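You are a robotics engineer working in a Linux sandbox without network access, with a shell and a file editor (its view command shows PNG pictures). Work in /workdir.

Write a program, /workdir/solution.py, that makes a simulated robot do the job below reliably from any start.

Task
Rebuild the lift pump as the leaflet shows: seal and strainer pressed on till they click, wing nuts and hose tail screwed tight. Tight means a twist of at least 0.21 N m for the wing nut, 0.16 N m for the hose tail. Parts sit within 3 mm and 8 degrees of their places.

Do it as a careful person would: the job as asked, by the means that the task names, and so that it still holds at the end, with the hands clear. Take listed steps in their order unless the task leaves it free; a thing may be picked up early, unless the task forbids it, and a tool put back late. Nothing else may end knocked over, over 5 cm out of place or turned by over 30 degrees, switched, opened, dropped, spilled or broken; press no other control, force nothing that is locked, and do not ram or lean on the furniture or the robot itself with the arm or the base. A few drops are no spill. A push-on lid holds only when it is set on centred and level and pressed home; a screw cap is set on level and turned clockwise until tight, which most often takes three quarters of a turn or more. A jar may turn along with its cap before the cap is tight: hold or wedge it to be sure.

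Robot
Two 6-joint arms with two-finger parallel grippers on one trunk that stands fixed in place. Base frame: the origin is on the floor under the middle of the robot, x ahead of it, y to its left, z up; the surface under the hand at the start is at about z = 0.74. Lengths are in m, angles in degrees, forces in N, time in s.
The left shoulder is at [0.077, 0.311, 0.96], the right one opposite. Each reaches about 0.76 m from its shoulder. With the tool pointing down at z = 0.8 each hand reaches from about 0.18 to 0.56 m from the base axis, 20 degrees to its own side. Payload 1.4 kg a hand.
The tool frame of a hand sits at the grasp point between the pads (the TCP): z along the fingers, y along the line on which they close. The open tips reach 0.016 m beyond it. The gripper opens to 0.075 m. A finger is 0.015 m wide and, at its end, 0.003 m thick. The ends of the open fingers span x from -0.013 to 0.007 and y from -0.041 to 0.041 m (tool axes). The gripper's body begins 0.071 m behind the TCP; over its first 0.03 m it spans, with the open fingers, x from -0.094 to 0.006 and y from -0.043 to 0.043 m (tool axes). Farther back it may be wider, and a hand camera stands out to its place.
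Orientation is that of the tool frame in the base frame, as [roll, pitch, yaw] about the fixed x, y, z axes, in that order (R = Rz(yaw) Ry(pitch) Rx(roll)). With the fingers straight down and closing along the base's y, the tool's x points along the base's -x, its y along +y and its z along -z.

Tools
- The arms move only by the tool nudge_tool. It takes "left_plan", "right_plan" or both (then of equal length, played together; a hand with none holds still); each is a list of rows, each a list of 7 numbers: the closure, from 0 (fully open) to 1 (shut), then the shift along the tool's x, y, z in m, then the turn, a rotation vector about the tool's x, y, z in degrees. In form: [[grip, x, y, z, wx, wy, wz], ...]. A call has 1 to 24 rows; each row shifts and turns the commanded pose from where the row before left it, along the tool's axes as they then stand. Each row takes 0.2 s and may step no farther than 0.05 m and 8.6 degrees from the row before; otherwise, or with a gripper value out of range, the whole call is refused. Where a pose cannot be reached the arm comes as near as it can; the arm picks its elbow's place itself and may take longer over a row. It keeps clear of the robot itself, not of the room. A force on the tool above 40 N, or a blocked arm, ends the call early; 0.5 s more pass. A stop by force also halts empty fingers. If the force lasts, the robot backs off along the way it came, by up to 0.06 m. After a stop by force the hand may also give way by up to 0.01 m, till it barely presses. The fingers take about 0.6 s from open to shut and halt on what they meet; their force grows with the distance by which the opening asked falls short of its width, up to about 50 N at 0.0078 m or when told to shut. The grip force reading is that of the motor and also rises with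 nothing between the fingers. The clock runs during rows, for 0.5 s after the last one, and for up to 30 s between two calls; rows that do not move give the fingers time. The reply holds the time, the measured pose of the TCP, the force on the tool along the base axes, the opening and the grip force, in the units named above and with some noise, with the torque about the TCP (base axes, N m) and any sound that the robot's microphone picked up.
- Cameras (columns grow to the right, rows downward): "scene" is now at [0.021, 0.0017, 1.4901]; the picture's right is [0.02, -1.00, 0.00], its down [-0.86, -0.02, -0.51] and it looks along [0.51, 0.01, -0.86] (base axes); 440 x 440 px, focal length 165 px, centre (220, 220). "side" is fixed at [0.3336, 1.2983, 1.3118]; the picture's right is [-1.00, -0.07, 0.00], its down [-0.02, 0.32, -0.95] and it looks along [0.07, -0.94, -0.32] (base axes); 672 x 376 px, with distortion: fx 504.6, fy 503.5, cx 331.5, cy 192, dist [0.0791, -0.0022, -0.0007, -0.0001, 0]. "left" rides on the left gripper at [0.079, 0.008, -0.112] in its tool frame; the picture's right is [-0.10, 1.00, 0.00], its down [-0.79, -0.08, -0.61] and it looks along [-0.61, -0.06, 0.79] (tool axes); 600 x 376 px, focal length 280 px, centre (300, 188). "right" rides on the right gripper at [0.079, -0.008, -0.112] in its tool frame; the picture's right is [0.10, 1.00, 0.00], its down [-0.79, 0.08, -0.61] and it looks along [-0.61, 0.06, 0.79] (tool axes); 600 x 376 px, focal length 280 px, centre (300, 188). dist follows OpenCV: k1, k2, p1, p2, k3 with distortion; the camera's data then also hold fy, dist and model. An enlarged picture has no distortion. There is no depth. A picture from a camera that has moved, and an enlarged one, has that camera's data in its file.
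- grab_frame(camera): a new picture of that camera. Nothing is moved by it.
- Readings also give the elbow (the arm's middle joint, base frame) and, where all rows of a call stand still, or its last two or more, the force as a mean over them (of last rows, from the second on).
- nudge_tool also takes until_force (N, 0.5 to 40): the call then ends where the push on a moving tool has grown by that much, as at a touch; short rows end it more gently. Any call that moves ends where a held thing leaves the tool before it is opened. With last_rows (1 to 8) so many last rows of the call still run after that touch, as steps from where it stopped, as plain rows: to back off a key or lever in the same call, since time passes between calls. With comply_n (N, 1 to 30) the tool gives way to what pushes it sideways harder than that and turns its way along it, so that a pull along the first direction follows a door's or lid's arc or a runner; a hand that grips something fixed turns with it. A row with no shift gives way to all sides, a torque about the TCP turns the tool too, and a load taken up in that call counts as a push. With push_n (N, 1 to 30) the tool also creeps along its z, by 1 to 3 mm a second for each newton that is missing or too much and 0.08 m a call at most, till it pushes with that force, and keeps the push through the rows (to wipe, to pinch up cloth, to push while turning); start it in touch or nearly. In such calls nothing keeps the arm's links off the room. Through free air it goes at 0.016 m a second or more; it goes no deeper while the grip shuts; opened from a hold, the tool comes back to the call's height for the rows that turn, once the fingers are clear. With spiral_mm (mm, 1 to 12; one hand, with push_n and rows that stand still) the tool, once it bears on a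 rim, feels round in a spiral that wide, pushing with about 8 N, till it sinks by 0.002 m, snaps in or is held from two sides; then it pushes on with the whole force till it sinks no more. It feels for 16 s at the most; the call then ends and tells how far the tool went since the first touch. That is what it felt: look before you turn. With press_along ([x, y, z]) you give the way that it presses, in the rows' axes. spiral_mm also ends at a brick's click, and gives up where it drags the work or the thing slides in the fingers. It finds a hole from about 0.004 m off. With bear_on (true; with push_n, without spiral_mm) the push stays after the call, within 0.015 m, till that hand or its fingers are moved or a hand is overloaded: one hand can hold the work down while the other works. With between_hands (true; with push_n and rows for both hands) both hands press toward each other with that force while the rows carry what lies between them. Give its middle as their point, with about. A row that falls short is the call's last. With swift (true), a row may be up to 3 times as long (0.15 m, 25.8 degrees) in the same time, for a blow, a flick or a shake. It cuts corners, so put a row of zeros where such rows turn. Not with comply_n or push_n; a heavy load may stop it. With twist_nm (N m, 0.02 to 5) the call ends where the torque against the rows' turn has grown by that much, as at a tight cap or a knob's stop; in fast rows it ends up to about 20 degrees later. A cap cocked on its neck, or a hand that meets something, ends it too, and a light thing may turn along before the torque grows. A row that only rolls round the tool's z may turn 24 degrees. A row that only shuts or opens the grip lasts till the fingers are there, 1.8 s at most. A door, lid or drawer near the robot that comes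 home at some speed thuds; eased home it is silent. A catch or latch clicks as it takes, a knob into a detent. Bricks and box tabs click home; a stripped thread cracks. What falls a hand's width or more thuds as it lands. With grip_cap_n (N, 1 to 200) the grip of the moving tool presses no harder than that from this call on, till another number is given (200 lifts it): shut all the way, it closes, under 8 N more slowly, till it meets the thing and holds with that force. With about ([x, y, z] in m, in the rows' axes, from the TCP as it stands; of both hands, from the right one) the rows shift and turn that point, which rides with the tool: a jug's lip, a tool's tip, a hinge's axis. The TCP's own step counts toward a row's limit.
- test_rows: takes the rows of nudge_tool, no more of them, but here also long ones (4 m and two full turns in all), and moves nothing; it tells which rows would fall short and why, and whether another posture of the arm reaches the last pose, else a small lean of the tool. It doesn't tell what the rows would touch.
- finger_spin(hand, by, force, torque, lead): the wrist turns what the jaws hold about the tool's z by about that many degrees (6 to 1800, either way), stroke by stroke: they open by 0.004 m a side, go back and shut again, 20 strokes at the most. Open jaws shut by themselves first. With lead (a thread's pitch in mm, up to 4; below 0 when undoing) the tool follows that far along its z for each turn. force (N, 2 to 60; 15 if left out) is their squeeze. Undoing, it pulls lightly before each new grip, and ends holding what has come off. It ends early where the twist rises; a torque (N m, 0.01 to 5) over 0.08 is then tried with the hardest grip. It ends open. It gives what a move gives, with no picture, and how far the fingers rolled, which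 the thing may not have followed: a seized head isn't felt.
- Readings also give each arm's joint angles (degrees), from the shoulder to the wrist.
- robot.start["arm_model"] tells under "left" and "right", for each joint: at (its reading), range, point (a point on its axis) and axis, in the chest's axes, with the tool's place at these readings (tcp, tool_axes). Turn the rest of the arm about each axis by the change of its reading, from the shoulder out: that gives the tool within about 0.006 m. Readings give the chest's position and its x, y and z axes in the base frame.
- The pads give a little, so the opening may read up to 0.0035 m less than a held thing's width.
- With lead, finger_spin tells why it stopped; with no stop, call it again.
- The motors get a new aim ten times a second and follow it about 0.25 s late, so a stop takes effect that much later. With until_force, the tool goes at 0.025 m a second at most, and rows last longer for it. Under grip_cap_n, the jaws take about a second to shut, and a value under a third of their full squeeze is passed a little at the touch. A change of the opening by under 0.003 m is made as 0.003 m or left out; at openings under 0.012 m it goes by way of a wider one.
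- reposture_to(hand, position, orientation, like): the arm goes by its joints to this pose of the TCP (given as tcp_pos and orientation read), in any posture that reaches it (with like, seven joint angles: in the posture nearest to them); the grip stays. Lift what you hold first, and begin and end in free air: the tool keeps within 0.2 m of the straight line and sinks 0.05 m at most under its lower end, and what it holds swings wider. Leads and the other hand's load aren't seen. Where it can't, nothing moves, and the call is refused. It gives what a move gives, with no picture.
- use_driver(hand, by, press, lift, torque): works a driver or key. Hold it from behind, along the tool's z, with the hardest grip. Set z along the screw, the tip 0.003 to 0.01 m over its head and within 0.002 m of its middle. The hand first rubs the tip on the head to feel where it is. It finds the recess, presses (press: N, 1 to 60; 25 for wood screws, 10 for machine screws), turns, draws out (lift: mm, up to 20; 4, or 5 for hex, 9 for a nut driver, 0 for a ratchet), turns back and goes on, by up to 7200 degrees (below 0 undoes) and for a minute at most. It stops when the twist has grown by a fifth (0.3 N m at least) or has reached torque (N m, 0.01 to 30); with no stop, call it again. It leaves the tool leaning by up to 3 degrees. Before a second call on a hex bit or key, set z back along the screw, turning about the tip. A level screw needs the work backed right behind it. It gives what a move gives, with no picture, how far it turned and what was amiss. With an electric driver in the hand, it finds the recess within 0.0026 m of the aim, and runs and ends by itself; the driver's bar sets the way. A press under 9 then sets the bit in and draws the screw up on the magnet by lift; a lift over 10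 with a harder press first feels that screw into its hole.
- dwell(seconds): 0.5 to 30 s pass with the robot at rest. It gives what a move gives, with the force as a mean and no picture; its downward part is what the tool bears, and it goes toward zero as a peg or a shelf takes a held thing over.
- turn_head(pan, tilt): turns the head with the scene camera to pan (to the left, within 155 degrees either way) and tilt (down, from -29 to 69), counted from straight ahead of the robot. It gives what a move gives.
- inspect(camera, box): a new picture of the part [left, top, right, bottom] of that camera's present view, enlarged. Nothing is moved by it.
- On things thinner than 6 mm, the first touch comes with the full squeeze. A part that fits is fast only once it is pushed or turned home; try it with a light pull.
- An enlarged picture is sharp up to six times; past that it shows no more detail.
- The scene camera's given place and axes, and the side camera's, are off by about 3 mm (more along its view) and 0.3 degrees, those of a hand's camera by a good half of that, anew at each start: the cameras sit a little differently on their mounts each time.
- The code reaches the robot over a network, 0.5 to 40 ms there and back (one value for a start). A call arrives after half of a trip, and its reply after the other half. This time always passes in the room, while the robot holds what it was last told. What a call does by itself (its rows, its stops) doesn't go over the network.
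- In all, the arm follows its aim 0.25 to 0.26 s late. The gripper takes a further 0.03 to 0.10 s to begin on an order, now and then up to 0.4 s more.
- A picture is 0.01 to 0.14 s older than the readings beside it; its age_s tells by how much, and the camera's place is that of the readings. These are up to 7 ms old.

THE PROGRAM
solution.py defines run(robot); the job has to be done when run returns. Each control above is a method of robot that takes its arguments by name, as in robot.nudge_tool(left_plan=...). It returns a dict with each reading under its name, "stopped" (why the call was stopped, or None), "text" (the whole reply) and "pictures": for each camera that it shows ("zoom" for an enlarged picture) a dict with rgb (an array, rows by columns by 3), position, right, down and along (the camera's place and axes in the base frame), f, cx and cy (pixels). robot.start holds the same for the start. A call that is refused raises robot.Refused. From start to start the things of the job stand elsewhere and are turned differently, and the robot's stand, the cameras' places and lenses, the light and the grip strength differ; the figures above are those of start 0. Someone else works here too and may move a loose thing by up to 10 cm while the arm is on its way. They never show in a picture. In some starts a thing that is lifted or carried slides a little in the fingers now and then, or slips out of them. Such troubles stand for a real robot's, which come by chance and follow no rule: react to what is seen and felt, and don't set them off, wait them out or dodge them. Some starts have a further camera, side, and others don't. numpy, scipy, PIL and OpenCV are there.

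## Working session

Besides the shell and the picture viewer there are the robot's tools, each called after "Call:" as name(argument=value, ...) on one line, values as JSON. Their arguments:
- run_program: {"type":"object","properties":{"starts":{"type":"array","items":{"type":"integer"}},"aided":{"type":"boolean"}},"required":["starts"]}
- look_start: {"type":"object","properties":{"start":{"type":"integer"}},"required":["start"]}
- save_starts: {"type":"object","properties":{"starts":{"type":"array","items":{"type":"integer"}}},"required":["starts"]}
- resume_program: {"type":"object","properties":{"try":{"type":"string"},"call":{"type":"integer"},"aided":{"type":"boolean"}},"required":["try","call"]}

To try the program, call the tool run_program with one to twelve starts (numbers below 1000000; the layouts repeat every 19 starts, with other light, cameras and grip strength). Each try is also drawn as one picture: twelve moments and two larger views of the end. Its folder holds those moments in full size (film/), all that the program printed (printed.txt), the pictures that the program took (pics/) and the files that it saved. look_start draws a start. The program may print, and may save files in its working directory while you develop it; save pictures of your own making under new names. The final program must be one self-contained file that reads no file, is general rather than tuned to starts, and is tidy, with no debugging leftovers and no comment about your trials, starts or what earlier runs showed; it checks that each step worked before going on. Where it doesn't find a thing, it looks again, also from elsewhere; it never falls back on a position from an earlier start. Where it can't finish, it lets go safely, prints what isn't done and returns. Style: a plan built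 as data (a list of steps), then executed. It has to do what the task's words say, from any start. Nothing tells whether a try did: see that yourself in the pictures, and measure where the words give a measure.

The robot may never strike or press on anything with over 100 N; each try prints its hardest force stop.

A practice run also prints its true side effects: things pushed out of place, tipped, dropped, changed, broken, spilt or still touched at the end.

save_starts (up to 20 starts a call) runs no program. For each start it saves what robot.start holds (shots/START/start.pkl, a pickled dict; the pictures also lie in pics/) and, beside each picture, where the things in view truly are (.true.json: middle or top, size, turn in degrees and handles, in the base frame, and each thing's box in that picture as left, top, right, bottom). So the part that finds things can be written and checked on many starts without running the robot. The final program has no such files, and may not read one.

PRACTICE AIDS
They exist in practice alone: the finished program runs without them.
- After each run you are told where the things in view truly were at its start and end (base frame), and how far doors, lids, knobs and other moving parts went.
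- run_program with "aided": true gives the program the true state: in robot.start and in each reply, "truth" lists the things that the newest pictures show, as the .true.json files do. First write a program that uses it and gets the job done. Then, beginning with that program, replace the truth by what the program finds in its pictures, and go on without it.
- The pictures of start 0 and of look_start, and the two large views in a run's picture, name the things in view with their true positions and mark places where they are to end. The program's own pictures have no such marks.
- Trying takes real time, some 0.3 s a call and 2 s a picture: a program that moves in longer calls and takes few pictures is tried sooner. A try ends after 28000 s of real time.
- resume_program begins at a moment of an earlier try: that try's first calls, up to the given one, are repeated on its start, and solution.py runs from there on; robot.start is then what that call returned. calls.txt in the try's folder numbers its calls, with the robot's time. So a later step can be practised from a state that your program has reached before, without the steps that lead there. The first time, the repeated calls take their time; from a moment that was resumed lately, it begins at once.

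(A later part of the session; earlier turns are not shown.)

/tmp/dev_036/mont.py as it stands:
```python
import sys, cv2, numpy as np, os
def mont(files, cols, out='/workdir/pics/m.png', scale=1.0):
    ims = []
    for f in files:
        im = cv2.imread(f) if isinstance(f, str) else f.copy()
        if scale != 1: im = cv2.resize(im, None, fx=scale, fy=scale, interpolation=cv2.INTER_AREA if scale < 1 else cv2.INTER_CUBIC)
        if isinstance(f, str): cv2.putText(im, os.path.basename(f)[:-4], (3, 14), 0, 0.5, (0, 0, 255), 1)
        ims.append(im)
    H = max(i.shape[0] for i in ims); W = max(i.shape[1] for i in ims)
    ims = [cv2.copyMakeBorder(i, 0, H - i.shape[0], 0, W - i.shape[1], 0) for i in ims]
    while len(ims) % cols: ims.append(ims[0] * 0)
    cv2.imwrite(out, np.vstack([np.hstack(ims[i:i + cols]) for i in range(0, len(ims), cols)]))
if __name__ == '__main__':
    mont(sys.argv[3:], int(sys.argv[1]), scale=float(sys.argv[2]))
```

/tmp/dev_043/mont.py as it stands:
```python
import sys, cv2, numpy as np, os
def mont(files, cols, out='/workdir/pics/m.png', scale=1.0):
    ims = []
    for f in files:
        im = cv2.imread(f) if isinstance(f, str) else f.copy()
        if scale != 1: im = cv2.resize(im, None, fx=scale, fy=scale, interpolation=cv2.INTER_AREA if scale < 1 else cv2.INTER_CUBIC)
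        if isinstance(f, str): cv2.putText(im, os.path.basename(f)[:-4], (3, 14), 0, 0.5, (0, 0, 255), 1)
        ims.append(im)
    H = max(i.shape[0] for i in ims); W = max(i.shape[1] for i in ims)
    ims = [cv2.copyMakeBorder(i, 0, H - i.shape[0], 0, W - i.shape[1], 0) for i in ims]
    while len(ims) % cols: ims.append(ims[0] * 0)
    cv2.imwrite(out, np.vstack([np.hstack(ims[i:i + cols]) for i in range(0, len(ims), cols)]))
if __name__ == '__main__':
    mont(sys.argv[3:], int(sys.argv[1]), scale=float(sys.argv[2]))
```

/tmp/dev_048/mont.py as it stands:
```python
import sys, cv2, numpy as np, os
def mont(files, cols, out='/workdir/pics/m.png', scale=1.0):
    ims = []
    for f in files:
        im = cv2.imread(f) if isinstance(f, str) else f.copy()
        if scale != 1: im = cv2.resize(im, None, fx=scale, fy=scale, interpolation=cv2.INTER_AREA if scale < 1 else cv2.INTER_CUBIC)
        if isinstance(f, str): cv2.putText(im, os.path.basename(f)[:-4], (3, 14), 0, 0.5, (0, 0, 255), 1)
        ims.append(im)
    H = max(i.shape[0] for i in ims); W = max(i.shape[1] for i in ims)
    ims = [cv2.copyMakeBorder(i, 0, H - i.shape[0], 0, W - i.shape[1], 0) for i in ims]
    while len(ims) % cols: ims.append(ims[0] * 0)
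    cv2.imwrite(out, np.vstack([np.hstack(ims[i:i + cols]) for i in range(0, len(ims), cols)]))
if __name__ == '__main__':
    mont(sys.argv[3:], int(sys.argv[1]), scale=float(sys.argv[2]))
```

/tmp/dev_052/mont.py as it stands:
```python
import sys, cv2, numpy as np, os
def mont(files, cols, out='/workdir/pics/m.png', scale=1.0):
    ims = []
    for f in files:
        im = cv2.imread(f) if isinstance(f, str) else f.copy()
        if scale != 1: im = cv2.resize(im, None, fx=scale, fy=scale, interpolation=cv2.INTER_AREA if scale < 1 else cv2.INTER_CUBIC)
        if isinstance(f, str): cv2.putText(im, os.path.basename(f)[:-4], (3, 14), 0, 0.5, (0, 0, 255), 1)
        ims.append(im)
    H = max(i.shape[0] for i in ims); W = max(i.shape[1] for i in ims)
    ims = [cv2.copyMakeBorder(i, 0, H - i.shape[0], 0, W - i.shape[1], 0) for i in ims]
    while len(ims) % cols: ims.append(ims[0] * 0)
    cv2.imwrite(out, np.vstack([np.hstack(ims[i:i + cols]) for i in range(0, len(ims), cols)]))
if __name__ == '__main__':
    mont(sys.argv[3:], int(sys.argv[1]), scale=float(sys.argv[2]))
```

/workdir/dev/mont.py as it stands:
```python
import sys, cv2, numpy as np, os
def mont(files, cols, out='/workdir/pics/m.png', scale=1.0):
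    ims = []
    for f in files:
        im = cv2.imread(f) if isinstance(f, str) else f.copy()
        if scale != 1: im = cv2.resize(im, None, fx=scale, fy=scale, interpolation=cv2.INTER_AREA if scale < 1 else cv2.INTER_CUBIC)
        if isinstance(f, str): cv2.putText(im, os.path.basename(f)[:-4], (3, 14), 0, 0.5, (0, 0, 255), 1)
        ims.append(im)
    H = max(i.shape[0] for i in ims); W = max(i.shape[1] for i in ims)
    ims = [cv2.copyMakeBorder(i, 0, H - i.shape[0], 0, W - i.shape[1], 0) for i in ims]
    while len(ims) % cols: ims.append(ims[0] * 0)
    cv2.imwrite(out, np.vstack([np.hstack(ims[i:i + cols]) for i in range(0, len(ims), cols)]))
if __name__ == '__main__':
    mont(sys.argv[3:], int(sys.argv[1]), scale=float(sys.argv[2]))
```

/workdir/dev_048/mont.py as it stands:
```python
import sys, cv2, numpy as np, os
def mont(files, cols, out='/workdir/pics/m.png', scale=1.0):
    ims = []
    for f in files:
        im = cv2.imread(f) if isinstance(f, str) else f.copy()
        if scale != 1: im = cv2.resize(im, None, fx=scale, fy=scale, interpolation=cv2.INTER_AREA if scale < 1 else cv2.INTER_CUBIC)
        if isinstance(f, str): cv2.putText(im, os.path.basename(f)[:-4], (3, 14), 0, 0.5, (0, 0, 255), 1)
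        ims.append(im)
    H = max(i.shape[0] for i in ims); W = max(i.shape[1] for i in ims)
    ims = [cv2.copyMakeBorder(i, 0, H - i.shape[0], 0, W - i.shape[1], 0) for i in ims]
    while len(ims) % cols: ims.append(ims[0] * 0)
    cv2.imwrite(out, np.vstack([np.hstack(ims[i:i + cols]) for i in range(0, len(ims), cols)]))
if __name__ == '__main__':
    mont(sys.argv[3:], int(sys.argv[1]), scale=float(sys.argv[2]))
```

Call:
run_program(starts=[152,154,156,157,158,160,162,165,166,168,169,170])

```text
start 152: the program ran to its end; ended at 1786 s after 1221 calls; force stops 0; side effects: none; picture: runs/054_start152/film.png
truly, at the start (base frame, m): pump impeller middle [0.42, 0.2, 0.769], turned -90.0 degrees; pump gasket middle [0.53, 0.184, 0.764], turned -90.0 degrees; pump cover middle [0.346, -0.003, 0.761], turned 7.0 degrees; valve poppet middle [0.463, 0.265, 0.773], turned -56.0 degrees; shaft seal middle [0.42, 0.135, 0.765], turned -90.0 degrees; wing nut middle [0.634, -0.166, 0.746], turned 55.0 degrees; wing nut middle [0.576, -0.045, 0.761], turned -156.0 degrees; wing nut middle [0.373, -0.25, 0.761], turned 33.0 degrees; inlet strainer middle [0.566, -0.254, 0.765], turned 16.0 degrees; hose tail middle [0.355, 0.33, 0.758], turned 46.0 degrees; pump motor middle [0.495, 0.03, 0.797], turned -90.0 degrees; lift pump kit board middle [0.495, 0.02, 0.753], turned -90.0 degrees
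truly, at the end (base frame, m): pump impeller middle [0.495, 0.02, 0.826], turned -93.0 degrees; pump gasket middle [0.495, 0.009, 0.822], turned -90.0 degrees; pump cover middle [0.504, 0.026, 0.836], turned 29.0 degrees; valve poppet middle [0.495, 0.082, 0.833], turned -86.0 degrees; shaft seal middle [0.495, 0.02, 0.814], turned -94.0 degrees; wing nut middle [0.533, 0.042, 0.84], turned 81.0 degrees; wing nut middle [0.495, -0.024, 0.84], turned 107.0 degrees; wing nut middle [0.457, 0.042, 0.84], turned 113.0 degrees; inlet strainer middle [0.495, 0.02, 0.849], turned 49.0 degrees; hose tail middle [0.495, 0.082, 0.848], turned 80.0 degrees; orange t-shirt middle [0.634, -0.422, 0.777], its own corners (two of the hem, then the upper outer ends) [[0.563, -0.421, 0.741], [0.633, -0.408, 0.742], [0.686, -0.511, 0.741], [0.585, -0.347, 0.742]], the middle of its top edge [0.723, -0.433, 0.745], 18% lying open
Trouble: stopped in row 14 (right hand): the held thing left the tool; the commanded pose is now the measured one
Trouble: stopped in row 7 (right hand): the held thing left the tool; the commanded pose is now the measured one
Trouble: stopped in row 5 (left hand): the held thing left the tool; the commanded pose is now the measured one
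Trouble: stopped in row 6 (left hand): the held thing left the tool; the commanded pose is now the measured one
Trouble: stopped in row 4 (right hand): the held thing left the tool; the commanded pose is now the measured one
Trouble: stopped in row 3 (right hand): the held thing left the tool; the commanded pose is now the measured one
The pump is rebuilt.

start 154: the program ran to its end; ended at 1248 s after 870 calls; force stops 0; side effects: none; picture: runs/054_start154/film.png
truly, at the start (base frame, m): pump impeller middle [0.42, 0.15, 0.769], turned -90.0 degrees; pump gasket middle [0.53, 0.134, 0.764], turned -90.0 degrees; pump cover middle [0.367, -0.227, 0.766], turned 114.0 degrees; valve poppet middle [0.519, 0.246, 0.773], turned -74.0 degrees; shaft seal middle [0.42, 0.085, 0.765], turned -90.0 degrees; wing nut middle [0.325, 0.088, 0.747], turned -122.0 degrees; wing nut middle [0.442, -0.339, 0.747], turned 68.0 degrees; wing nut middle [0.32, -0.054, 0.747], turned 82.0 degrees; inlet strainer middle [0.46, -0.215, 0.765], turned 76.0 degrees; hose tail middle [0.421, 0.287, 0.758], turned -1.0 degrees; pump motor middle [0.495, -0.02, 0.797], turned -90.0 degrees; lift pump kit board middle [0.495, -0.03, 0.753], turned -90.0 degrees; orange t-shirt middle [0.634, -0.472, 0.777], its own corners (two of the hem, then the upper outer ends) [[0.562, -0.471, 0.741], [0.633, -0.458, 0.742], [0.686, -0.561, 0.741], [0.585, -0.398, 0.742]], the middle of its top edge [0.723, -0.483, 0.745], 18% lying open
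truly, at the end (base frame, m): pump impeller middle [0.495, -0.03, 0.826], turned -94.0 degrees; pump gasket middle [0.495, -0.04, 0.822], turned -90.0 degrees; pump cover middle [0.486, -0.024, 0.836], turned 150.0 degrees; valve poppet middle [0.496, 0.032, 0.833], turned -95.0 degrees; shaft seal middle [0.495, -0.03, 0.814], turned -109.0 degrees; wing nut middle [0.533, -0.008, 0.84], turned 115.0 degrees; wing nut middle [0.495, -0.074, 0.84], turned 163.0 degrees; wing nut middle [0.457, -0.008, 0.841], turned -124.0 degrees; inlet strainer middle [0.496, -0.029, 0.849], turned 104.0 degrees; hose tail middle [0.496, 0.032, 0.848], turned 18.0 degrees; orange t-shirt middle [0.634, -0.472, 0.777], its own corners (two of the hem, then the upper outer ends) [[0.562, -0.471, 0.741], [0.633, -0.458, 0.742], [0.686, -0.561, 0.741], [0.585, -0.398, 0.742]], the middle of its top edge [0.723, -0.483, 0.745], 18% lying open; pump motor middle [0.495, -0.02, 0.797], turned -90.0 degrees
The pump is rebuilt.

start 156: the program ran to its end; ended at 3436 s after 1696 calls; force stops 1, the hardest at 40 N; side effects: none; picture: runs/054_start156/film.png
truly, at the start (base frame, m): pump impeller middle [0.37, 0.2, 0.769], turned -90.0 degrees; pump gasket middle [0.48, 0.184, 0.764], turned -90.0 degrees; pump cover middle [0.312, 0.016, 0.764], turned -28.0 degrees; valve poppet middle [0.42, 0.254, 0.773], turned -34.0 degrees; shaft seal middle [0.37, 0.135, 0.765], turned -90.0 degrees; wing nut middle [0.292, -0.219, 0.747], turned 30.0 degrees; wing nut middle [0.392, -0.286, 0.747], turned -81.0 degrees; wing nut middle [0.561, -0.239, 0.761], turned 6.0 degrees; inlet strainer middle [0.292, -0.089, 0.751], turned 120.0 degrees; hose tail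 middle [0.615, 0.292, 0.753], turned 81.0 degrees; pump motor middle [0.445, 0.03, 0.797], turned -90.0 degrees; lift pump kit board middle [0.445, 0.02, 0.753], turned -90.0 degrees; lift pump leaflet middle [0.694, 0.03, 0.873], turned -87.0 degrees
truly, at the end (base frame, m): pump impeller middle [0.444, 0.02, 0.826], turned -93.0 degrees; pump gasket middle [0.445, 0.01, 0.822], turned -90.0 degrees; pump cover middle [0.454, 0.026, 0.836], turned 30.0 degrees; valve poppet middle [0.445, 0.082, 0.833], turned -51.0 degrees; shaft seal middle [0.445, 0.02, 0.814], turned -94.0 degrees; wing nut middle [0.407, 0.042, 0.84], turned 122.0 degrees; wing nut middle [0.483, 0.042, 0.84], turned 168.0 degrees; wing nut middle [0.445, -0.024, 0.84], turned 79.0 degrees; inlet strainer middle [0.444, 0.02, 0.849], turned 113.0 degrees; hose tail middle [0.742, 0.273, 0.752], turned -89.0 degrees; orange t-shirt middle [0.584, -0.422, 0.777], its own corners (two of the hem, then the upper outer ends) [[0.513, -0.421, 0.741], [0.583, -0.408, 0.742], [0.636, -0.511, 0.741], [0.535, -0.347, 0.742]], the middle of its top edge [0.673, -0.433, 0.745], 18% lying open; pump motor middle [0.445, 0.03, 0.797], turned -90.0 degrees; lift pump kit board middle [0.445, 0.02, 0.753], turned -90.0 degrees
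Trouble: stopped in row 1 (left hand): the force on the tool passed its limit at 40 N (the readings are from after the stop); the commanded pose is now the measured one
Trouble: stopped in row 6 (left hand): the held thing left the tool; the commanded pose is now the measured one
Trouble: the hose tail cannot be got at
Trouble: the hose tail cannot be got at
Trouble: the hose tail cannot be got at
Trouble: the hose tail cannot be got at
Trouble: the hose tail cannot be got at
Trouble: the hose tail cannot be got at
Trouble: the hose tail cannot be got at
Trouble: the hose tail cannot be got at
Trouble: the hose tail cannot be got at
Trouble: the hose tail cannot be got at
Trouble: the hose tail cannot be got at
Not done: hose tail

start 157: the program ran to its end; ended at 1186 s after 799 calls; force stops 0; side effects: none; picture: runs/054_start157/film.png
truly, at the start (base frame, m): pump impeller middle [0.32, 0.2, 0.769], turned -90.0 degrees; pump gasket middle [0.43, 0.184, 0.764], turned -90.0 degrees; pump cover middle [0.332, -0.224, 0.766], turned -43.0 degrees; valve poppet middle [0.244, 0.236, 0.759], turned -81.0 degrees; shaft seal middle [0.32, 0.135, 0.765], turned -90.0 degrees; wing nut middle [0.242, -0.118, 0.747], turned -136.0 degrees; wing nut middle [0.5, -0.057, 0.761], turned 166.0 degrees; wing nut middle [0.28, -0.071, 0.761], turned -131.0 degrees; inlet strainer middle [0.489, 0.061, 0.765], turned -13.0 degrees; hose tail middle [0.512, 0.251, 0.772], turned 131.0 degrees; pump motor middle [0.395, 0.03, 0.797], turned -90.0 degrees; lift pump kit board middle [0.395, 0.02, 0.753], turned -90.0 degrees; lift pump leaflet middle [0.662, -0.006, 0.873], turned -94.0 degrees
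truly, at the end (base frame, m): pump impeller middle [0.395, 0.02, 0.826], turned -92.0 degrees; pump gasket middle [0.395, 0.009, 0.822], turned -91.0 degrees; pump cover middle [0.404, 0.026, 0.836], turned 29.0 degrees; valve poppet middle [0.395, 0.082, 0.833], turned -96.0 degrees; shaft seal middle [0.395, 0.02, 0.814], turned -90.0 degrees; wing nut middle [0.433, 0.042, 0.84], turned -65.0 degrees; wing nut middle [0.395, -0.024, 0.84], turned -148.0 degrees; wing nut middle [0.357, 0.042, 0.84], turned -148.0 degrees; inlet strainer middle [0.395, 0.02, 0.849], turned -52.0 degrees; hose tail middle [0.395, 0.082, 0.848], turned -158.0 degrees; orange t-shirt middle [0.534, -0.422, 0.777], its own corners (two of the hem, then the upper outer ends) [[0.462, -0.421, 0.741], [0.533, -0.408, 0.742], [0.586, -0.511, 0.741], [0.485, -0.348, 0.742]], the middle of its top edge [0.623, -0.433, 0.745], 18% lying open; pump motor middle [0.395, 0.03, 0.797], turned -90.0 degrees; lift pump kit board middle [0.395, 0.02, 0.753], turned -90.0 degrees
Trouble: stopped in row 9 (left hand): the held thing left the tool; the commanded pose is now the measured one
The pump is rebuilt.

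start 158: the program ran to its end; ended at 1194 s after 809 calls; force stops 0; side effects: none; picture: runs/054_start158/film.png
truly, at the start (base frame, m): pump impeller middle [0.32, 0.2, 0.769], turned -90.0 degrees; pump gasket middle [0.43, 0.184, 0.764], turned -90.0 degrees; pump cover middle [0.354, -0.285, 0.762], turned -161.0 degrees; valve poppet middle [0.412, 0.297, 0.773], turned -99.0 degrees; shaft seal middle [0.32, 0.135, 0.765], turned -90.0 degrees; wing nut middle [0.507, 0.136, 0.761], turned 90.0 degrees; wing nut middle [0.533, -0.108, 0.749], turned -89.0 degrees; wing nut middle [0.233, -0.224, 0.747], turned -63.0 degrees; inlet strainer middle [0.239, -0.072, 0.751], turned -6.0 degrees; hose tail middle [0.488, 0.271, 0.772], turned -66.0 degrees; pump motor middle [0.395, 0.03, 0.797], turned -90.0 degrees; lift pump kit board middle [0.395, 0.02, 0.753], turned -90.0 degrees; orange t-shirt middle [0.534, -0.422, 0.777], its own corners (two of the hem, then the upper outer ends) [[0.462, -0.421, 0.741], [0.533, -0.408, 0.742], [0.586, -0.511, 0.741], [0.485, -0.348, 0.742]], the middle of its top edge [0.623, -0.433, 0.745], 18% lying open; lift pump leaflet middle [0.666, 0.012, 0.873], turned -91.0 degrees
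truly, at the end (base frame, m): pump impeller middle [0.394, 0.02, 0.826], turned -92.0 degrees; pump gasket middle [0.394, 0.01, 0.822], turned -90.0 degrees; pump cover middle [0.394, 0.009, 0.836], turned -90.0 degrees; valve poppet middle [0.395, 0.082, 0.833], turned -144.0 degrees; shaft seal middle [0.395, 0.02, 0.814], turned -99.0 degrees; wing nut middle [0.433, 0.042, 0.84], turned 104.0 degrees; wing nut middle [0.357, 0.042, 0.84], turned 17.0 degrees; wing nut middle [0.395, -0.024, 0.84], turned -143.0 degrees; inlet strainer middle [0.394, 0.02, 0.849], turned 44.0 degrees; hose tail middle [0.395, 0.082, 0.848], turned 14.0 degrees; orange t-shirt middle [0.534, -0.422, 0.777], its own corners (two of the hem, then the upper outer ends) [[0.462, -0.421, 0.741], [0.533, -0.408, 0.742], [0.586, -0.511, 0.741], [0.485, -0.348, 0.742]], the middle of its top edge [0.623, -0.433, 0.745], 18% lying open; pump motor middle [0.395, 0.03, 0.797], turned -90.0 degrees; lift pump kit board middle [0.395, 0.02, 0.753], turned -90.0 degrees
Trouble: stopped in row 5 (right hand): the held thing left the tool; the commanded pose is now the measured one
The pump is rebuilt.

start 160: the program ran to its end; ended at 1337 s after 886 calls; force stops 0; side effects: none; picture: runs/054_start160/film.png
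truly, at the start (base frame, m): pump impeller middle [0.32, 0.2, 0.769], turned -90.0 degrees; pump gasket middle [0.43, 0.184, 0.764], turned -90.0 degrees; pump cover middle [0.394, -0.115, 0.766], turned -88.0 degrees; valve poppet middle [0.243, 0.292, 0.759], turned -168.0 degrees; shaft seal middle [0.32, 0.135, 0.765], turned -90.0 degrees; wing nut middle [0.252, 0.193, 0.747], turned 56.0 degrees; wing nut middle [0.338, -0.268, 0.761], turned -153.0 degrees; wing nut middle [0.506, -0.055, 0.761], turned 180.0 degrees; inlet strainer middle [0.246, -0.225, 0.751], turned 101.0 degrees; hose tail middle [0.346, 0.331, 0.763], turned 8.0 degrees; pump motor middle [0.395, 0.03, 0.797], turned -90.0 degrees; lift pump kit board middle [0.395, 0.02, 0.753], turned -90.0 degrees; orange t-shirt middle [0.534, -0.422, 0.777], its own corners (two of the hem, then the upper outer ends) [[0.462, -0.421, 0.741], [0.533, -0.408, 0.742], [0.586, -0.511, 0.741], [0.485, -0.348, 0.742]], the middle of its top edge [0.623, -0.433, 0.745], 18% lying open; lift pump leaflet middle [0.684, -0.013, 0.873], turned -97.0 degrees
truly, at the end (base frame, m): pump impeller middle [0.395, 0.02, 0.826], turned -93.0 degrees; pump gasket middle [0.394, 0.009, 0.822], turned -90.0 degrees; pump cover middle [0.394, 0.008, 0.836], turned -90.0 degrees; valve poppet middle [0.395, 0.082, 0.833], turned 147.0 degrees; shaft seal middle [0.395, 0.02, 0.814], turned -91.0 degrees; wing nut middle [0.394, -0.024, 0.84], turned -101.0 degrees; wing nut middle [0.357, 0.042, 0.84], turned -65.0 degrees; wing nut middle [0.433, 0.042, 0.84], turned 119.0 degrees; inlet strainer middle [0.394, 0.019, 0.849], turned -133.0 degrees; hose tail middle [0.395, 0.082, 0.848], turned -7.0 degrees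; orange t-shirt middle [0.534, -0.422, 0.777], its own corners (two of the hem, then the upper outer ends) [[0.462, -0.421, 0.741], [0.533, -0.408, 0.742], [0.586, -0.511, 0.741], [0.485, -0.348, 0.742]], the middle of its top edge [0.623, -0.433, 0.745], 18% lying open; pump motor middle [0.395, 0.03, 0.797], turned -90.0 degrees; lift pump kit board middle [0.395, 0.02, 0.753], turned -90.0 degrees
Trouble: the arm fell short
Trouble: the arm fell short
Trouble: the arm fell short
Trouble: the fingers missed the wing nut
Trouble: the wing nut is not where it was
The pump is rebuilt.

start 162: the program ran to its end; ended at 1214 s after 861 calls; force stops 0; side effects: none; picture: runs/054_start162/film.png
truly, at the start (base frame, m): pump impeller middle [0.37, 0.15, 0.769], turned -90.0 degrees; pump gasket middle [0.48, 0.134, 0.764], turned -90.0 degrees; pump cover middle [0.314, -0.025, 0.766], turned -176.0 degrees; valve poppet middle [0.457, 0.323, 0.759], turned -57.0 degrees; shaft seal middle [0.37, 0.085, 0.765], turned -90.0 degrees; wing nut middle [0.335, -0.214, 0.761], turned -13.0 degrees; wing nut middle [0.294, -0.12, 0.747], turned 86.0 degrees; wing nut middle [0.303, -0.259, 0.747], turned -19.0 degrees; inlet strainer middle [0.407, -0.342, 0.751], turned 22.0 degrees; hose tail middle [0.373, 0.307, 0.758], turned 123.0 degrees; pump motor middle [0.445, -0.02, 0.797], turned -90.0 degrees; lift pump kit board middle [0.445, -0.03, 0.753], turned -90.0 degrees
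truly, at the end (base frame, m): pump impeller middle [0.445, -0.03, 0.826], turned -93.0 degrees; pump gasket middle [0.444, -0.042, 0.822], turned -90.0 degrees; pump cover middle [0.435, -0.025, 0.836], turned 150.0 degrees; valve poppet middle [0.446, 0.032, 0.833], turned -98.0 degrees; shaft seal middle [0.445, -0.03, 0.814], turned -117.0 degrees; wing nut middle [0.407, -0.008, 0.841], turned -92.0 degrees; wing nut middle [0.483, -0.009, 0.84], turned 141.0 degrees; wing nut middle [0.445, -0.074, 0.841], turned -10.0 degrees; inlet strainer middle [0.444, -0.031, 0.849], turned 126.0 degrees; hose tail middle [0.445, 0.032, 0.848], turned 139.0 degrees; orange t-shirt middle [0.584, -0.472, 0.777], its own corners (two of the hem, then the upper outer ends) [[0.512, -0.471, 0.741], [0.583, -0.458, 0.742], [0.636, -0.561, 0.741], [0.535, -0.398, 0.742]], the middle of its top edge [0.673, -0.483, 0.745], 18% lying open; pump motor middle [0.445, -0.02, 0.797], turned -90.0 degrees; lift pump kit board middle [0.445, -0.03, 0.753], turned -90.0 degrees
Trouble: stopped in row 1 (left hand): the held thing left the tool; the commanded pose is now the measured one
The pump is rebuilt.

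start 165: the program ran to its end; ended at 1183 s after 801 calls; force stops 0; side effects: none; picture: runs/054_start165/film.png
truly, at the start (base frame, m): pump impeller middle [0.32, 0.2, 0.769], turned -90.0 degrees; pump gasket middle [0.43, 0.184, 0.764], turned -90.0 degrees; pump cover middle [0.248, -0.141, 0.761], turned -7.0 degrees; valve poppet middle [0.251, 0.322, 0.759], turned 6.0 degrees; shaft seal middle [0.32, 0.135, 0.765], turned -90.0 degrees; wing nut middle [0.238, -0.223, 0.747], turned -112.0 degrees; wing nut middle [0.471, -0.304, 0.747], turned 168.0 degrees; wing nut middle [0.285, -0.291, 0.747], turned -179.0 degrees; inlet strainer middle [0.504, -0.252, 0.765], turned 60.0 degrees; hose tail middle [0.477, 0.265, 0.772], turned 177.0 degrees; pump motor middle [0.395, 0.03, 0.797], turned -90.0 degrees; lift pump kit board middle [0.395, 0.02, 0.753], turned -90.0 degrees; orange t-shirt middle [0.534, -0.422, 0.777], its own corners (two of the hem, then the upper outer ends) [[0.462, -0.421, 0.741], [0.533, -0.408, 0.742], [0.586, -0.511, 0.741], [0.485, -0.348, 0.742]], the middle of its top edge [0.623, -0.433, 0.745], 18% lying open; lift pump leaflet middle [0.679, -0.025, 0.873], turned -90.0 degrees
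truly, at the end (base frame, m): pump impeller middle [0.394, 0.02, 0.826], turned -93.0 degrees; pump gasket middle [0.395, 0.01, 0.822], turned -90.0 degrees; pump cover middle [0.404, 0.027, 0.836], turned 30.0 degrees; valve poppet middle [0.395, 0.083, 0.833], turned -50.0 degrees; shaft seal middle [0.395, 0.02, 0.814], turned -95.0 degrees; wing nut middle [0.433, 0.042, 0.84], turned -45.0 degrees; wing nut middle [0.357, 0.042, 0.84], turned -71.0 degrees; wing nut middle [0.395, -0.024, 0.84], turned -70.0 degrees; inlet strainer middle [0.395, 0.021, 0.849], turned 94.0 degrees; hose tail middle [0.395, 0.082, 0.848], turned -140.0 degrees; orange t-shirt middle [0.534, -0.422, 0.777], its own corners (two of the hem, then the upper outer ends) [[0.462, -0.421, 0.741], [0.533, -0.408, 0.742], [0.586, -0.511, 0.741], [0.485, -0.348, 0.742]], the middle of its top edge [0.623, -0.433, 0.745], 18% lying open; pump motor middle [0.395, 0.03, 0.797], turned -90.0 degrees; lift pump kit board middle [0.395, 0.02, 0.753], turned -90.0 degrees
Trouble: the poppet is not home
The pump is rebuilt.

start 166: the program ran to its end; ended at 1391 s after 997 calls; force stops 0; side effects: none; picture: runs/054_start166/film.png
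truly, at the start (base frame, m): pump impeller middle [0.42, 0.15, 0.769], turned -90.0 degrees; pump gasket middle [0.53, 0.134, 0.764], turned -90.0 degrees; pump cover middle [0.545, -0.191, 0.766], turned -90.0 degrees; valve poppet middle [0.604, 0.201, 0.773], turned 5.0 degrees; shaft seal middle [0.42, 0.085, 0.765], turned -90.0 degrees; wing nut middle [0.397, -0.359, 0.747], turned -176.0 degrees; wing nut middle [0.403, -0.271, 0.761], turned 108.0 degrees; wing nut middle [0.608, -0.031, 0.761], turned -142.0 degrees; inlet strainer middle [0.598, 0.043, 0.765], turned -133.0 degrees; hose tail middle [0.426, 0.303, 0.758], turned 2.0 degrees; pump motor middle [0.495, -0.02, 0.797], turned -90.0 degrees; lift pump kit board middle [0.495, -0.03, 0.753], turned -90.0 degrees
truly, at the end (base frame, m): pump impeller middle [0.495, -0.03, 0.826], turned -94.0 degrees; pump gasket middle [0.495, -0.041, 0.822], turned -91.0 degrees; pump cover middle [0.495, -0.04, 0.836], turned -90.0 degrees; valve poppet middle [0.495, 0.032, 0.833], turned -23.0 degrees; shaft seal middle [0.495, -0.03, 0.814], turned -121.0 degrees; wing nut middle [0.457, -0.008, 0.841], turned 135.0 degrees; wing nut middle [0.533, -0.008, 0.84], turned 148.0 degrees; wing nut middle [0.495, -0.074, 0.84], turned -25.0 degrees; inlet strainer middle [0.495, -0.029, 0.849], turned -145.0 degrees; hose tail middle [0.495, 0.032, 0.848], turned -2.0 degrees; orange t-shirt middle [0.634, -0.472, 0.777], its own corners (two of the hem, then the upper outer ends) [[0.562, -0.471, 0.741], [0.633, -0.458, 0.742], [0.686, -0.561, 0.741], [0.585, -0.398, 0.742]], the middle of its top edge [0.723, -0.483, 0.745], 18% lying open; pump motor middle [0.495, -0.02, 0.797], turned -90.0 degrees
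Trouble: the wing nut is not where it was
The pump is rebuilt.

start 168: the program ran to its end; ended at 1229 s after 816 calls; force stops 0; side effects: none; picture: runs/054_start168/film.png
truly, at the start (base frame, m): pump impeller middle [0.27, 0.2, 0.769], turned -90.0 degrees; pump gasket middle [0.38, 0.184, 0.764], turned -90.0 degrees; pump cover middle [0.388, -0.243, 0.766], turned -106.0 degrees; valve poppet middle [0.304, 0.365, 0.759], turned 46.0 degrees; shaft seal middle [0.27, 0.135, 0.765], turned -90.0 degrees; wing nut middle [0.462, 0.117, 0.761], turned 9.0 degrees; wing nut middle [0.234, -0.062, 0.761], turned -76.0 degrees; inlet strainer middle [0.511, -0.03, 0.751], turned -139.0 degrees; hose tail middle [0.462, 0.331, 0.758], turned 40.0 degrees; pump motor middle [0.345, 0.03, 0.797], turned -90.0 degrees; lift pump kit board middle [0.345, 0.02, 0.753], turned -90.0 degrees; lift pump leaflet middle [0.629, -0.004, 0.873], turned -95.0 degrees
truly, at the end (base frame, m): pump impeller middle [0.344, 0.021, 0.826], turned -92.0 degrees; pump gasket middle [0.344, 0.01, 0.822], turned -90.0 degrees; pump cover middle [0.345, 0.01, 0.836], turned -90.0 degrees; valve poppet middle [0.344, 0.082, 0.833], turned -4.0 degrees; shaft seal middle [0.345, 0.02, 0.814], turned -114.0 degrees; wing nut middle [0.345, -0.024, 0.841], turned -168.0 degrees; wing nut middle [0.383, 0.042, 0.84], turned -45.0 degrees; inlet strainer middle [0.345, 0.021, 0.849], turned -152.0 degrees; hose tail middle [0.345, 0.082, 0.848], turned 106.0 degrees; orange t-shirt middle [0.484, -0.422, 0.777], its own corners (two of the hem, then the upper outer ends) [[0.412, -0.421, 0.741], [0.483, -0.408, 0.742], [0.536, -0.511, 0.741], [0.435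, -0.348, 0.742]], the middle of its top edge [0.573, -0.433, 0.745], 18% lying open; pump motor middle [0.345, 0.03, 0.797], turned -90.0 degrees; lift pump kit board middle [0.345, 0.02, 0.753], turned -90.0 degrees
The pump is rebuilt.

start 169: the program ran to its end; ended at 1327 s after 866 calls; force stops 0; side effects: none; picture: runs/054_start169/film.png
truly, at the start (base frame, m): pump impeller middle [0.32, 0.2, 0.769], turned -90.0 degrees; pump gasket middle [0.43, 0.184, 0.764], turned -90.0 degrees; pump cover middle [0.221, -0.244, 0.757], turned -147.0 degrees; valve poppet middle [0.441, 0.258, 0.773], turned -173.0 degrees; shaft seal middle [0.32, 0.135, 0.765], turned -90.0 degrees; wing nut middle [0.255, 0.07, 0.747], turned 94.0 degrees; wing nut middle [0.444, -0.066, 0.761], turned -30.0 degrees; wing nut middle [0.364, -0.297, 0.747], turned 0.0 degrees; inlet strainer middle [0.37, -0.099, 0.765], turned 98.0 degrees; hose tail middle [0.359, 0.355, 0.752], turned -100.0 degrees; pump motor middle [0.395, 0.03, 0.797], turned -90.0 degrees; lift pump kit board middle [0.395, 0.02, 0.753], turned -90.0 degrees; lift pump leaflet middle [0.671, -0.027, 0.873], turned -80.0 degrees
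truly, at the end (base frame, m): pump impeller middle [0.395, 0.02, 0.826], turned -92.0 degrees; pump gasket middle [0.395, 0.01, 0.822], turned -90.0 degrees; pump cover middle [0.404, 0.026, 0.836], turned 30.0 degrees; valve poppet middle [0.395, 0.082, 0.833], turned 167.0 degrees; shaft seal middle [0.395, 0.02, 0.814], turned -104.0 degrees; wing nut middle [0.357, 0.042, 0.84], turned -47.0 degrees; wing nut middle [0.433, 0.042, 0.84], turned -24.0 degrees; wing nut middle [0.395, -0.024, 0.84], turned -76.0 degrees; inlet strainer middle [0.394, 0.02, 0.849], turned 125.0 degrees; hose tail middle [0.395, 0.082, 0.848], turned 89.0 degrees; orange t-shirt middle [0.534, -0.422, 0.777], its own corners (two of the hem, then the upper outer ends) [[0.462, -0.421, 0.741], [0.533, -0.408, 0.742], [0.586, -0.511, 0.741], [0.485, -0.348, 0.742]], the middle of its top edge [0.623, -0.433, 0.745], 18% lying open; pump motor middle [0.395, 0.03, 0.797], turned -90.0 degrees; lift pump kit board middle [0.395, 0.02, 0.753], turned -90.0 degrees
Trouble: stopped in row 6 (right hand): the held thing left the tool; the commanded pose is now the measured one
Trouble: the wing nut cannot be got at
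The pump is rebuilt.

start 170: the program ran to its end; ended at 1149 s after 775 calls; force stops 0; side effects: none; picture: runs/054_start170/film.png
truly, at the start (base frame, m): pump impeller middle [0.32, 0.15, 0.769], turned -90.0 degrees; pump gasket middle [0.43, 0.134, 0.764], turned -90.0 degrees; pump cover middle [0.414, -0.236, 0.766], turned -16.0 degrees; valve poppet middle [0.516, 0.253, 0.773], turned 147.0 degrees; shaft seal middle [0.32, 0.085, 0.765], turned -90.0 degrees; wing nut middle [0.242, -0.194, 0.747], turned 171.0 degrees; wing nut middle [0.297, 0.01, 0.761], turned 27.0 degrees; wing nut middle [0.248, -0.129, 0.747], turned -167.0 degrees; inlet strainer middle [0.308, -0.353, 0.751], turned 41.0 degrees; hose tail middle [0.331, 0.244, 0.772], turned -14.0 degrees; pump motor middle [0.395, -0.02, 0.797], turned -90.0 degrees; lift pump kit board middle [0.395, -0.03, 0.753], turned -90.0 degrees; lift pump leaflet middle [0.662, -0.093, 0.873], turned -91.0 degrees; orange t-shirt middle [0.534, -0.472, 0.777], its own corners (two of the hem, then the upper outer ends) [[0.462, -0.471, 0.741], [0.533, -0.458, 0.742], [0.586, -0.561, 0.741], [0.485, -0.398, 0.742]], the middle of its top edge [0.623, -0.483, 0.745], 18% lying open
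truly, at the end (base frame, m): pump impeller middle [0.394, -0.029, 0.826], turned -91.0 degrees; pump gasket middle [0.394, -0.04, 0.822], turned -90.0 degrees; pump cover middle [0.404, -0.025, 0.836], turned 30.0 degrees; valve poppet middle [0.395, 0.033, 0.833], turned 122.0 degrees; shaft seal middle [0.395, -0.03, 0.814], turned -107.0 degrees; wing nut middle [0.433, -0.008, 0.84], turned 2.0 degrees; wing nut middle [0.395, -0.074, 0.84], turned -90.0 degrees; wing nut middle [0.357, -0.008, 0.84], turned -57.0 degrees; inlet strainer middle [0.394, -0.03, 0.849], turned 96.0 degrees; hose tail middle [0.395, 0.032, 0.848], turned 73.0 degrees; orange t-shirt middle [0.534, -0.472, 0.777], its own corners (two of the hem, then the upper outer ends) [[0.462, -0.471, 0.741], [0.533, -0.458, 0.742], [0.586, -0.561, 0.741], [0.485, -0.398, 0.742]], the middle of its top edge [0.623, -0.483, 0.745], 18% lying open; pump motor middle [0.395, -0.02, 0.797], turned -90.0 degrees; lift pump kit board middle [0.395, -0.03, 0.753], turned -90.0 degrees
The pump is rebuilt.
```

```bash
cd /workdir; cp solution.py /workdir/final_054.py; cp -r dev /workdir/dev_054; md5sum solution.py; ls runs/054_start156 | head; ls runs/054_start156/film; grep -n "left the tool\|passed its" runs/054_start156/calls.txt | cut -c1-220; wc -l runs/054_start156/calls.txt; ls runs/054_start156/pics | wc -l
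```

```text
affe79ba7d9cb13b94a2286287acf0fe  solution.py
calls.txt
film
film.png
pics
printed.txt
solution.py
00_0s.png
01_94s.png
02_193s.png
03_477s.png
04_811s.png
05_1115s.png
06_1408s.png
07_1860s.png
08_2267s.png
09_2652s.png
10_3110s.png
11_3436s.png
1696 runs/054_start156/calls.txt
1540
```

View /workdir/runs/054_start156/film.png

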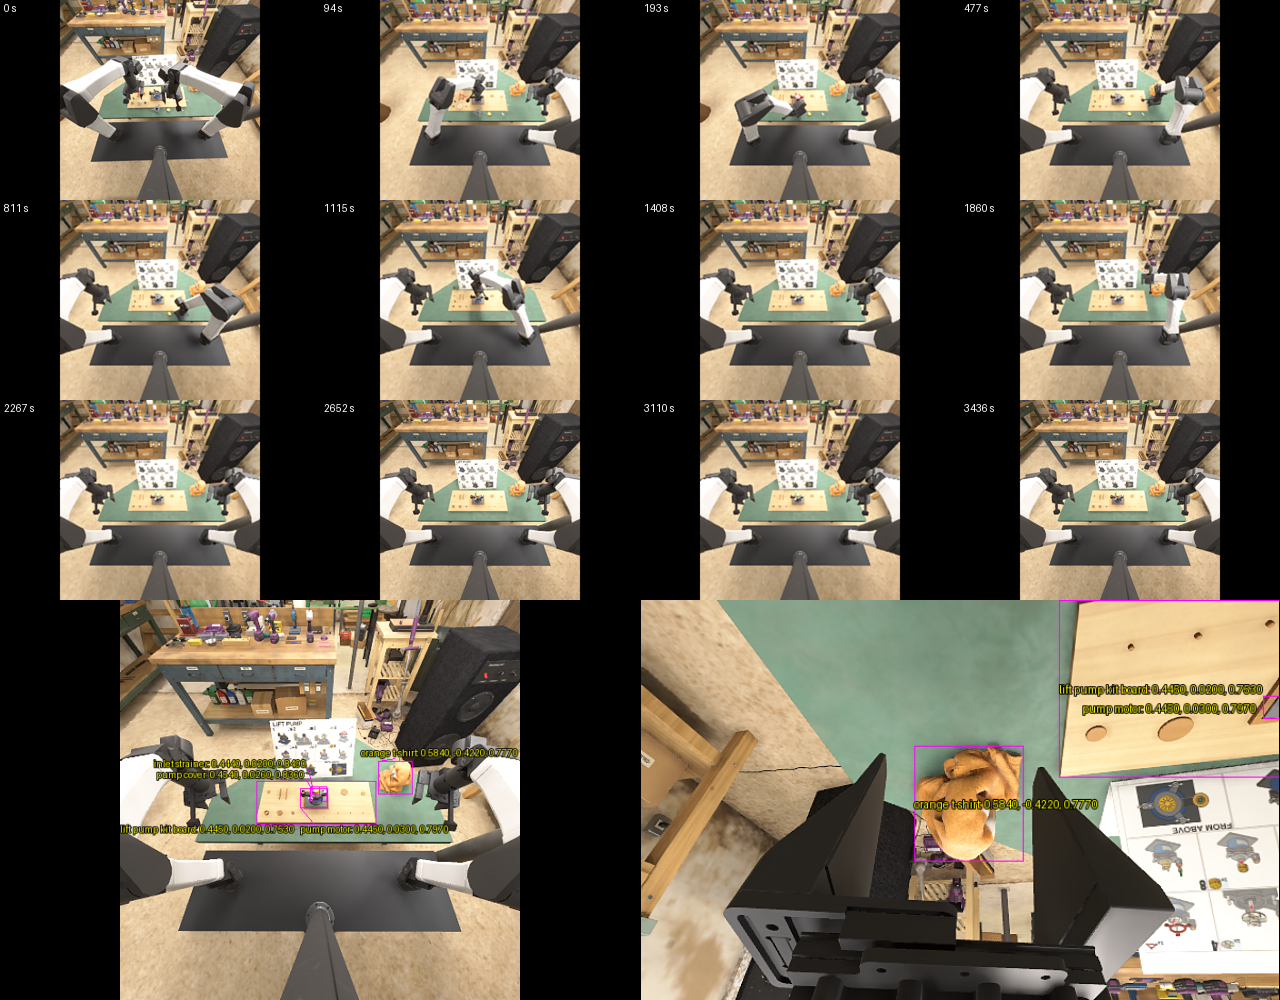

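View /workdir/runs/054_start168/film.png

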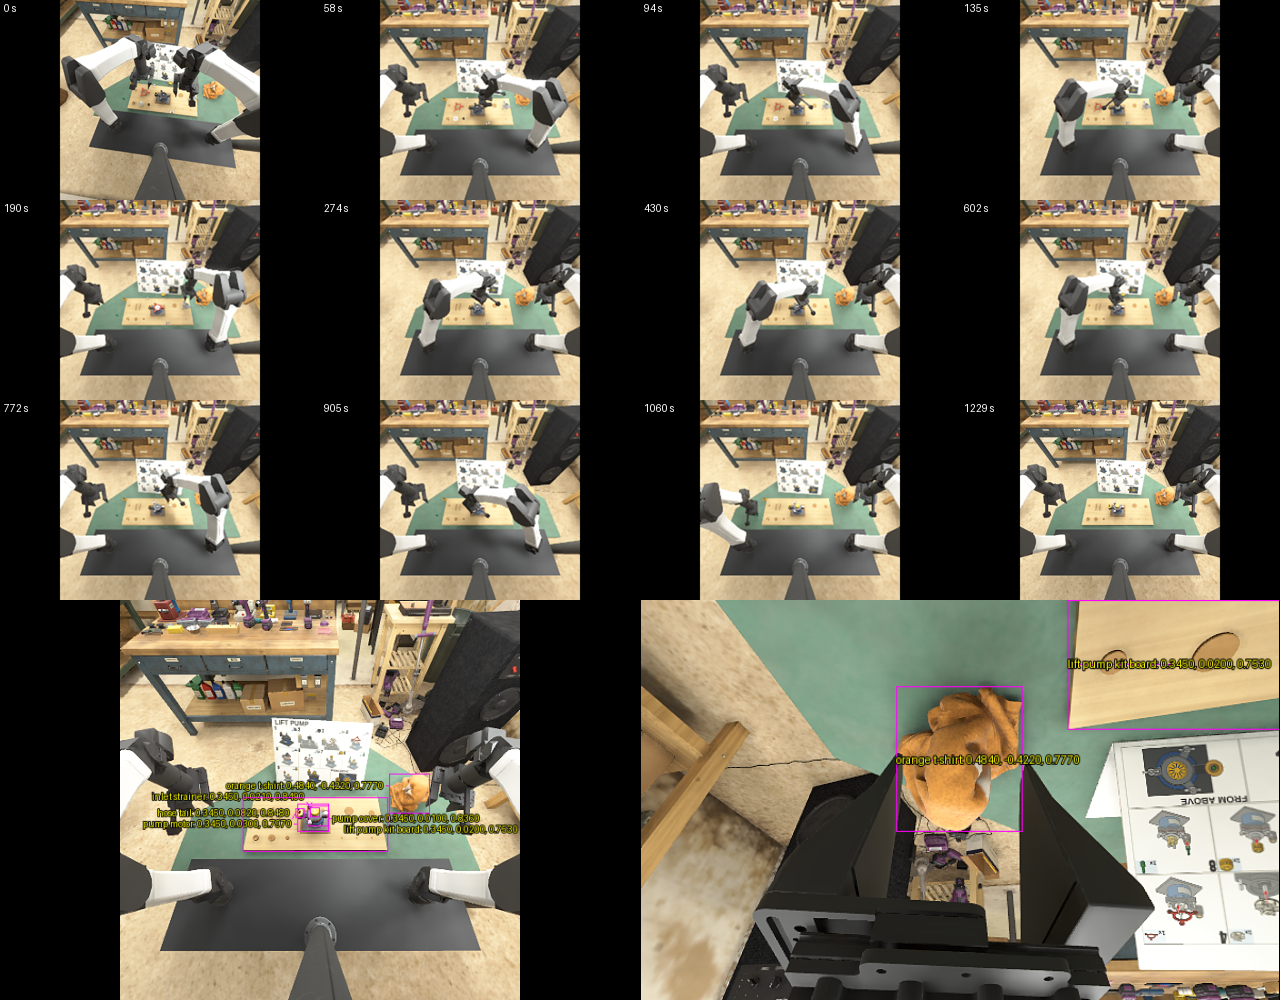

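```bash
cd /workdir; ls runs/054_start168/pics | grep png | tail -4; sed -n '800,806p' runs/054_start156/calls.txt | cut -c1-200; grep -n "scene" runs/054_start156/calls.txt | grep grab | cut -c1-60 | head; ls runs/054_start156/pics | grep "scene.png" | head
```

```text
856_zoom.png
857_zoom.png
867_zoom.png
868_zoom.png
800 1167.4 s nudge_tool
801 1167.4 s inspect
802 1167.5 s inspect
803 1169.4 s nudge_tool
804 1172.1 s nudge_tool
805 1172.1 s grab_frame
806 1172.2 s inspect
000_scene.png
005_scene.png
1048_scene.png
1133_scene.png
1233_scene.png
1297_scene.png
1395_scene.png
1488_scene.png
1597_scene.png
1685_scene.png
```

```bash
cd /workdir; ls runs/054_start156/pics | grep "scene.png" | sort -n | tr '\n' ' '; ls runs/054_start156/pics | grep png | sort -n | awk -F_ '$1>835 && $1<900' | tr '\n' ' '; sed -n '795,850p' runs/054_start156/calls.txt | awk '{printf "%s:%s:%s ", $1,$2,substr($4,1,4)}'
```

```text
000_scene.png 005_scene.png 878_scene.png 949_scene.png 1048_scene.png 1133_scene.png 1233_scene.png 1297_scene.png 1395_scene.png 1488_scene.png 1597_scene.png 1685_scene.png 836_zoom.png 839_zoom.png 842_zoom.png 844_zoom.png 845_zoom.png 847_zoom.png 848_zoom.png 856_zoom.png 857_zoom.png 860_left.png 861_zoom.png 865_zoom.png 868_zoom.png 872_zoom.png 878_scene.png 879_zoom.png 880_zoom.png 881_zoom.png 882_zoom.png 883_zoom.png 884_zoom.png 887_left.png 888_zoom.png 889_zoom.png 891_left.png 892_zoom.png 893_zoom.png 895_left.png 896_zoom.png 898_zoom.png 795:1159.7:nudg 796:1161.3:nudg 797:1162.8:nudg 798:1164.4:nudg 799:1166.0:nudg 800:1167.4:nudg 801:1167.4:insp 802:1167.5:insp 803:1169.4:nudg 804:1172.1:nudg 805:1172.1:grab 806:1172.2:insp 807:1175.1:nudg 808:1178.1:nudg 809:1178.1:insp 810:1179.5:nudg 811:1180.8:nudg 812:1180.9:insp 813:1182.1:nudg 814:1184.0:nudg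 815:1185.4:nudg 816:1185.4:insp 817:1190.5:nudg 818:1191.2:nudg 819:1192.2:nudg 820:1192.9:repo 821:1195.6:nudg 822:1195.7:grab 823:1195.7:insp 824:1195.7:insp 825:1195.8:insp 826:1195.8:insp 827:1195.8:insp 828:1195.8:insp 829:1210.4:nudg 830:1212.7:nudg 831:1212.7:grab 832:1212.8:insp 833:1213.0:insp 834:1218.1:nudg 835:1218.1:grab 836:1218.1:insp 837:1218.4:insp 838:1222.6:nudg 839:1222.7:grab 840:1222.8:insp 841:1230.3:nudg 842:1230.3:insp 843:1236.6:nudg 844:1237.3:nudg 845:1237.3:insp 846:1244.5:nudg 847:1247.3:nudg 848:1249.2:nudg 849:1249.2:insp 850:1259.1:nudg 
```

```bash
cd /workdir; P=runs/054_start156/pics; Q=runs/054_start168/pics; python3 dev/mont.py 4 0.62 $P/861_zoom.png $P/865_zoom.png $P/868_zoom.png $P/872_zoom.png $P/887_left.png $P/889_zoom.png $P/891_left.png $P/895_left.png $P/896_zoom.png $Q/867_zoom.png $Q/868_zoom.png $(ls $Q/*zoom.png | sort -t/ -k4 -n | tail -42 | head -1)
```

```text
(no output)
```

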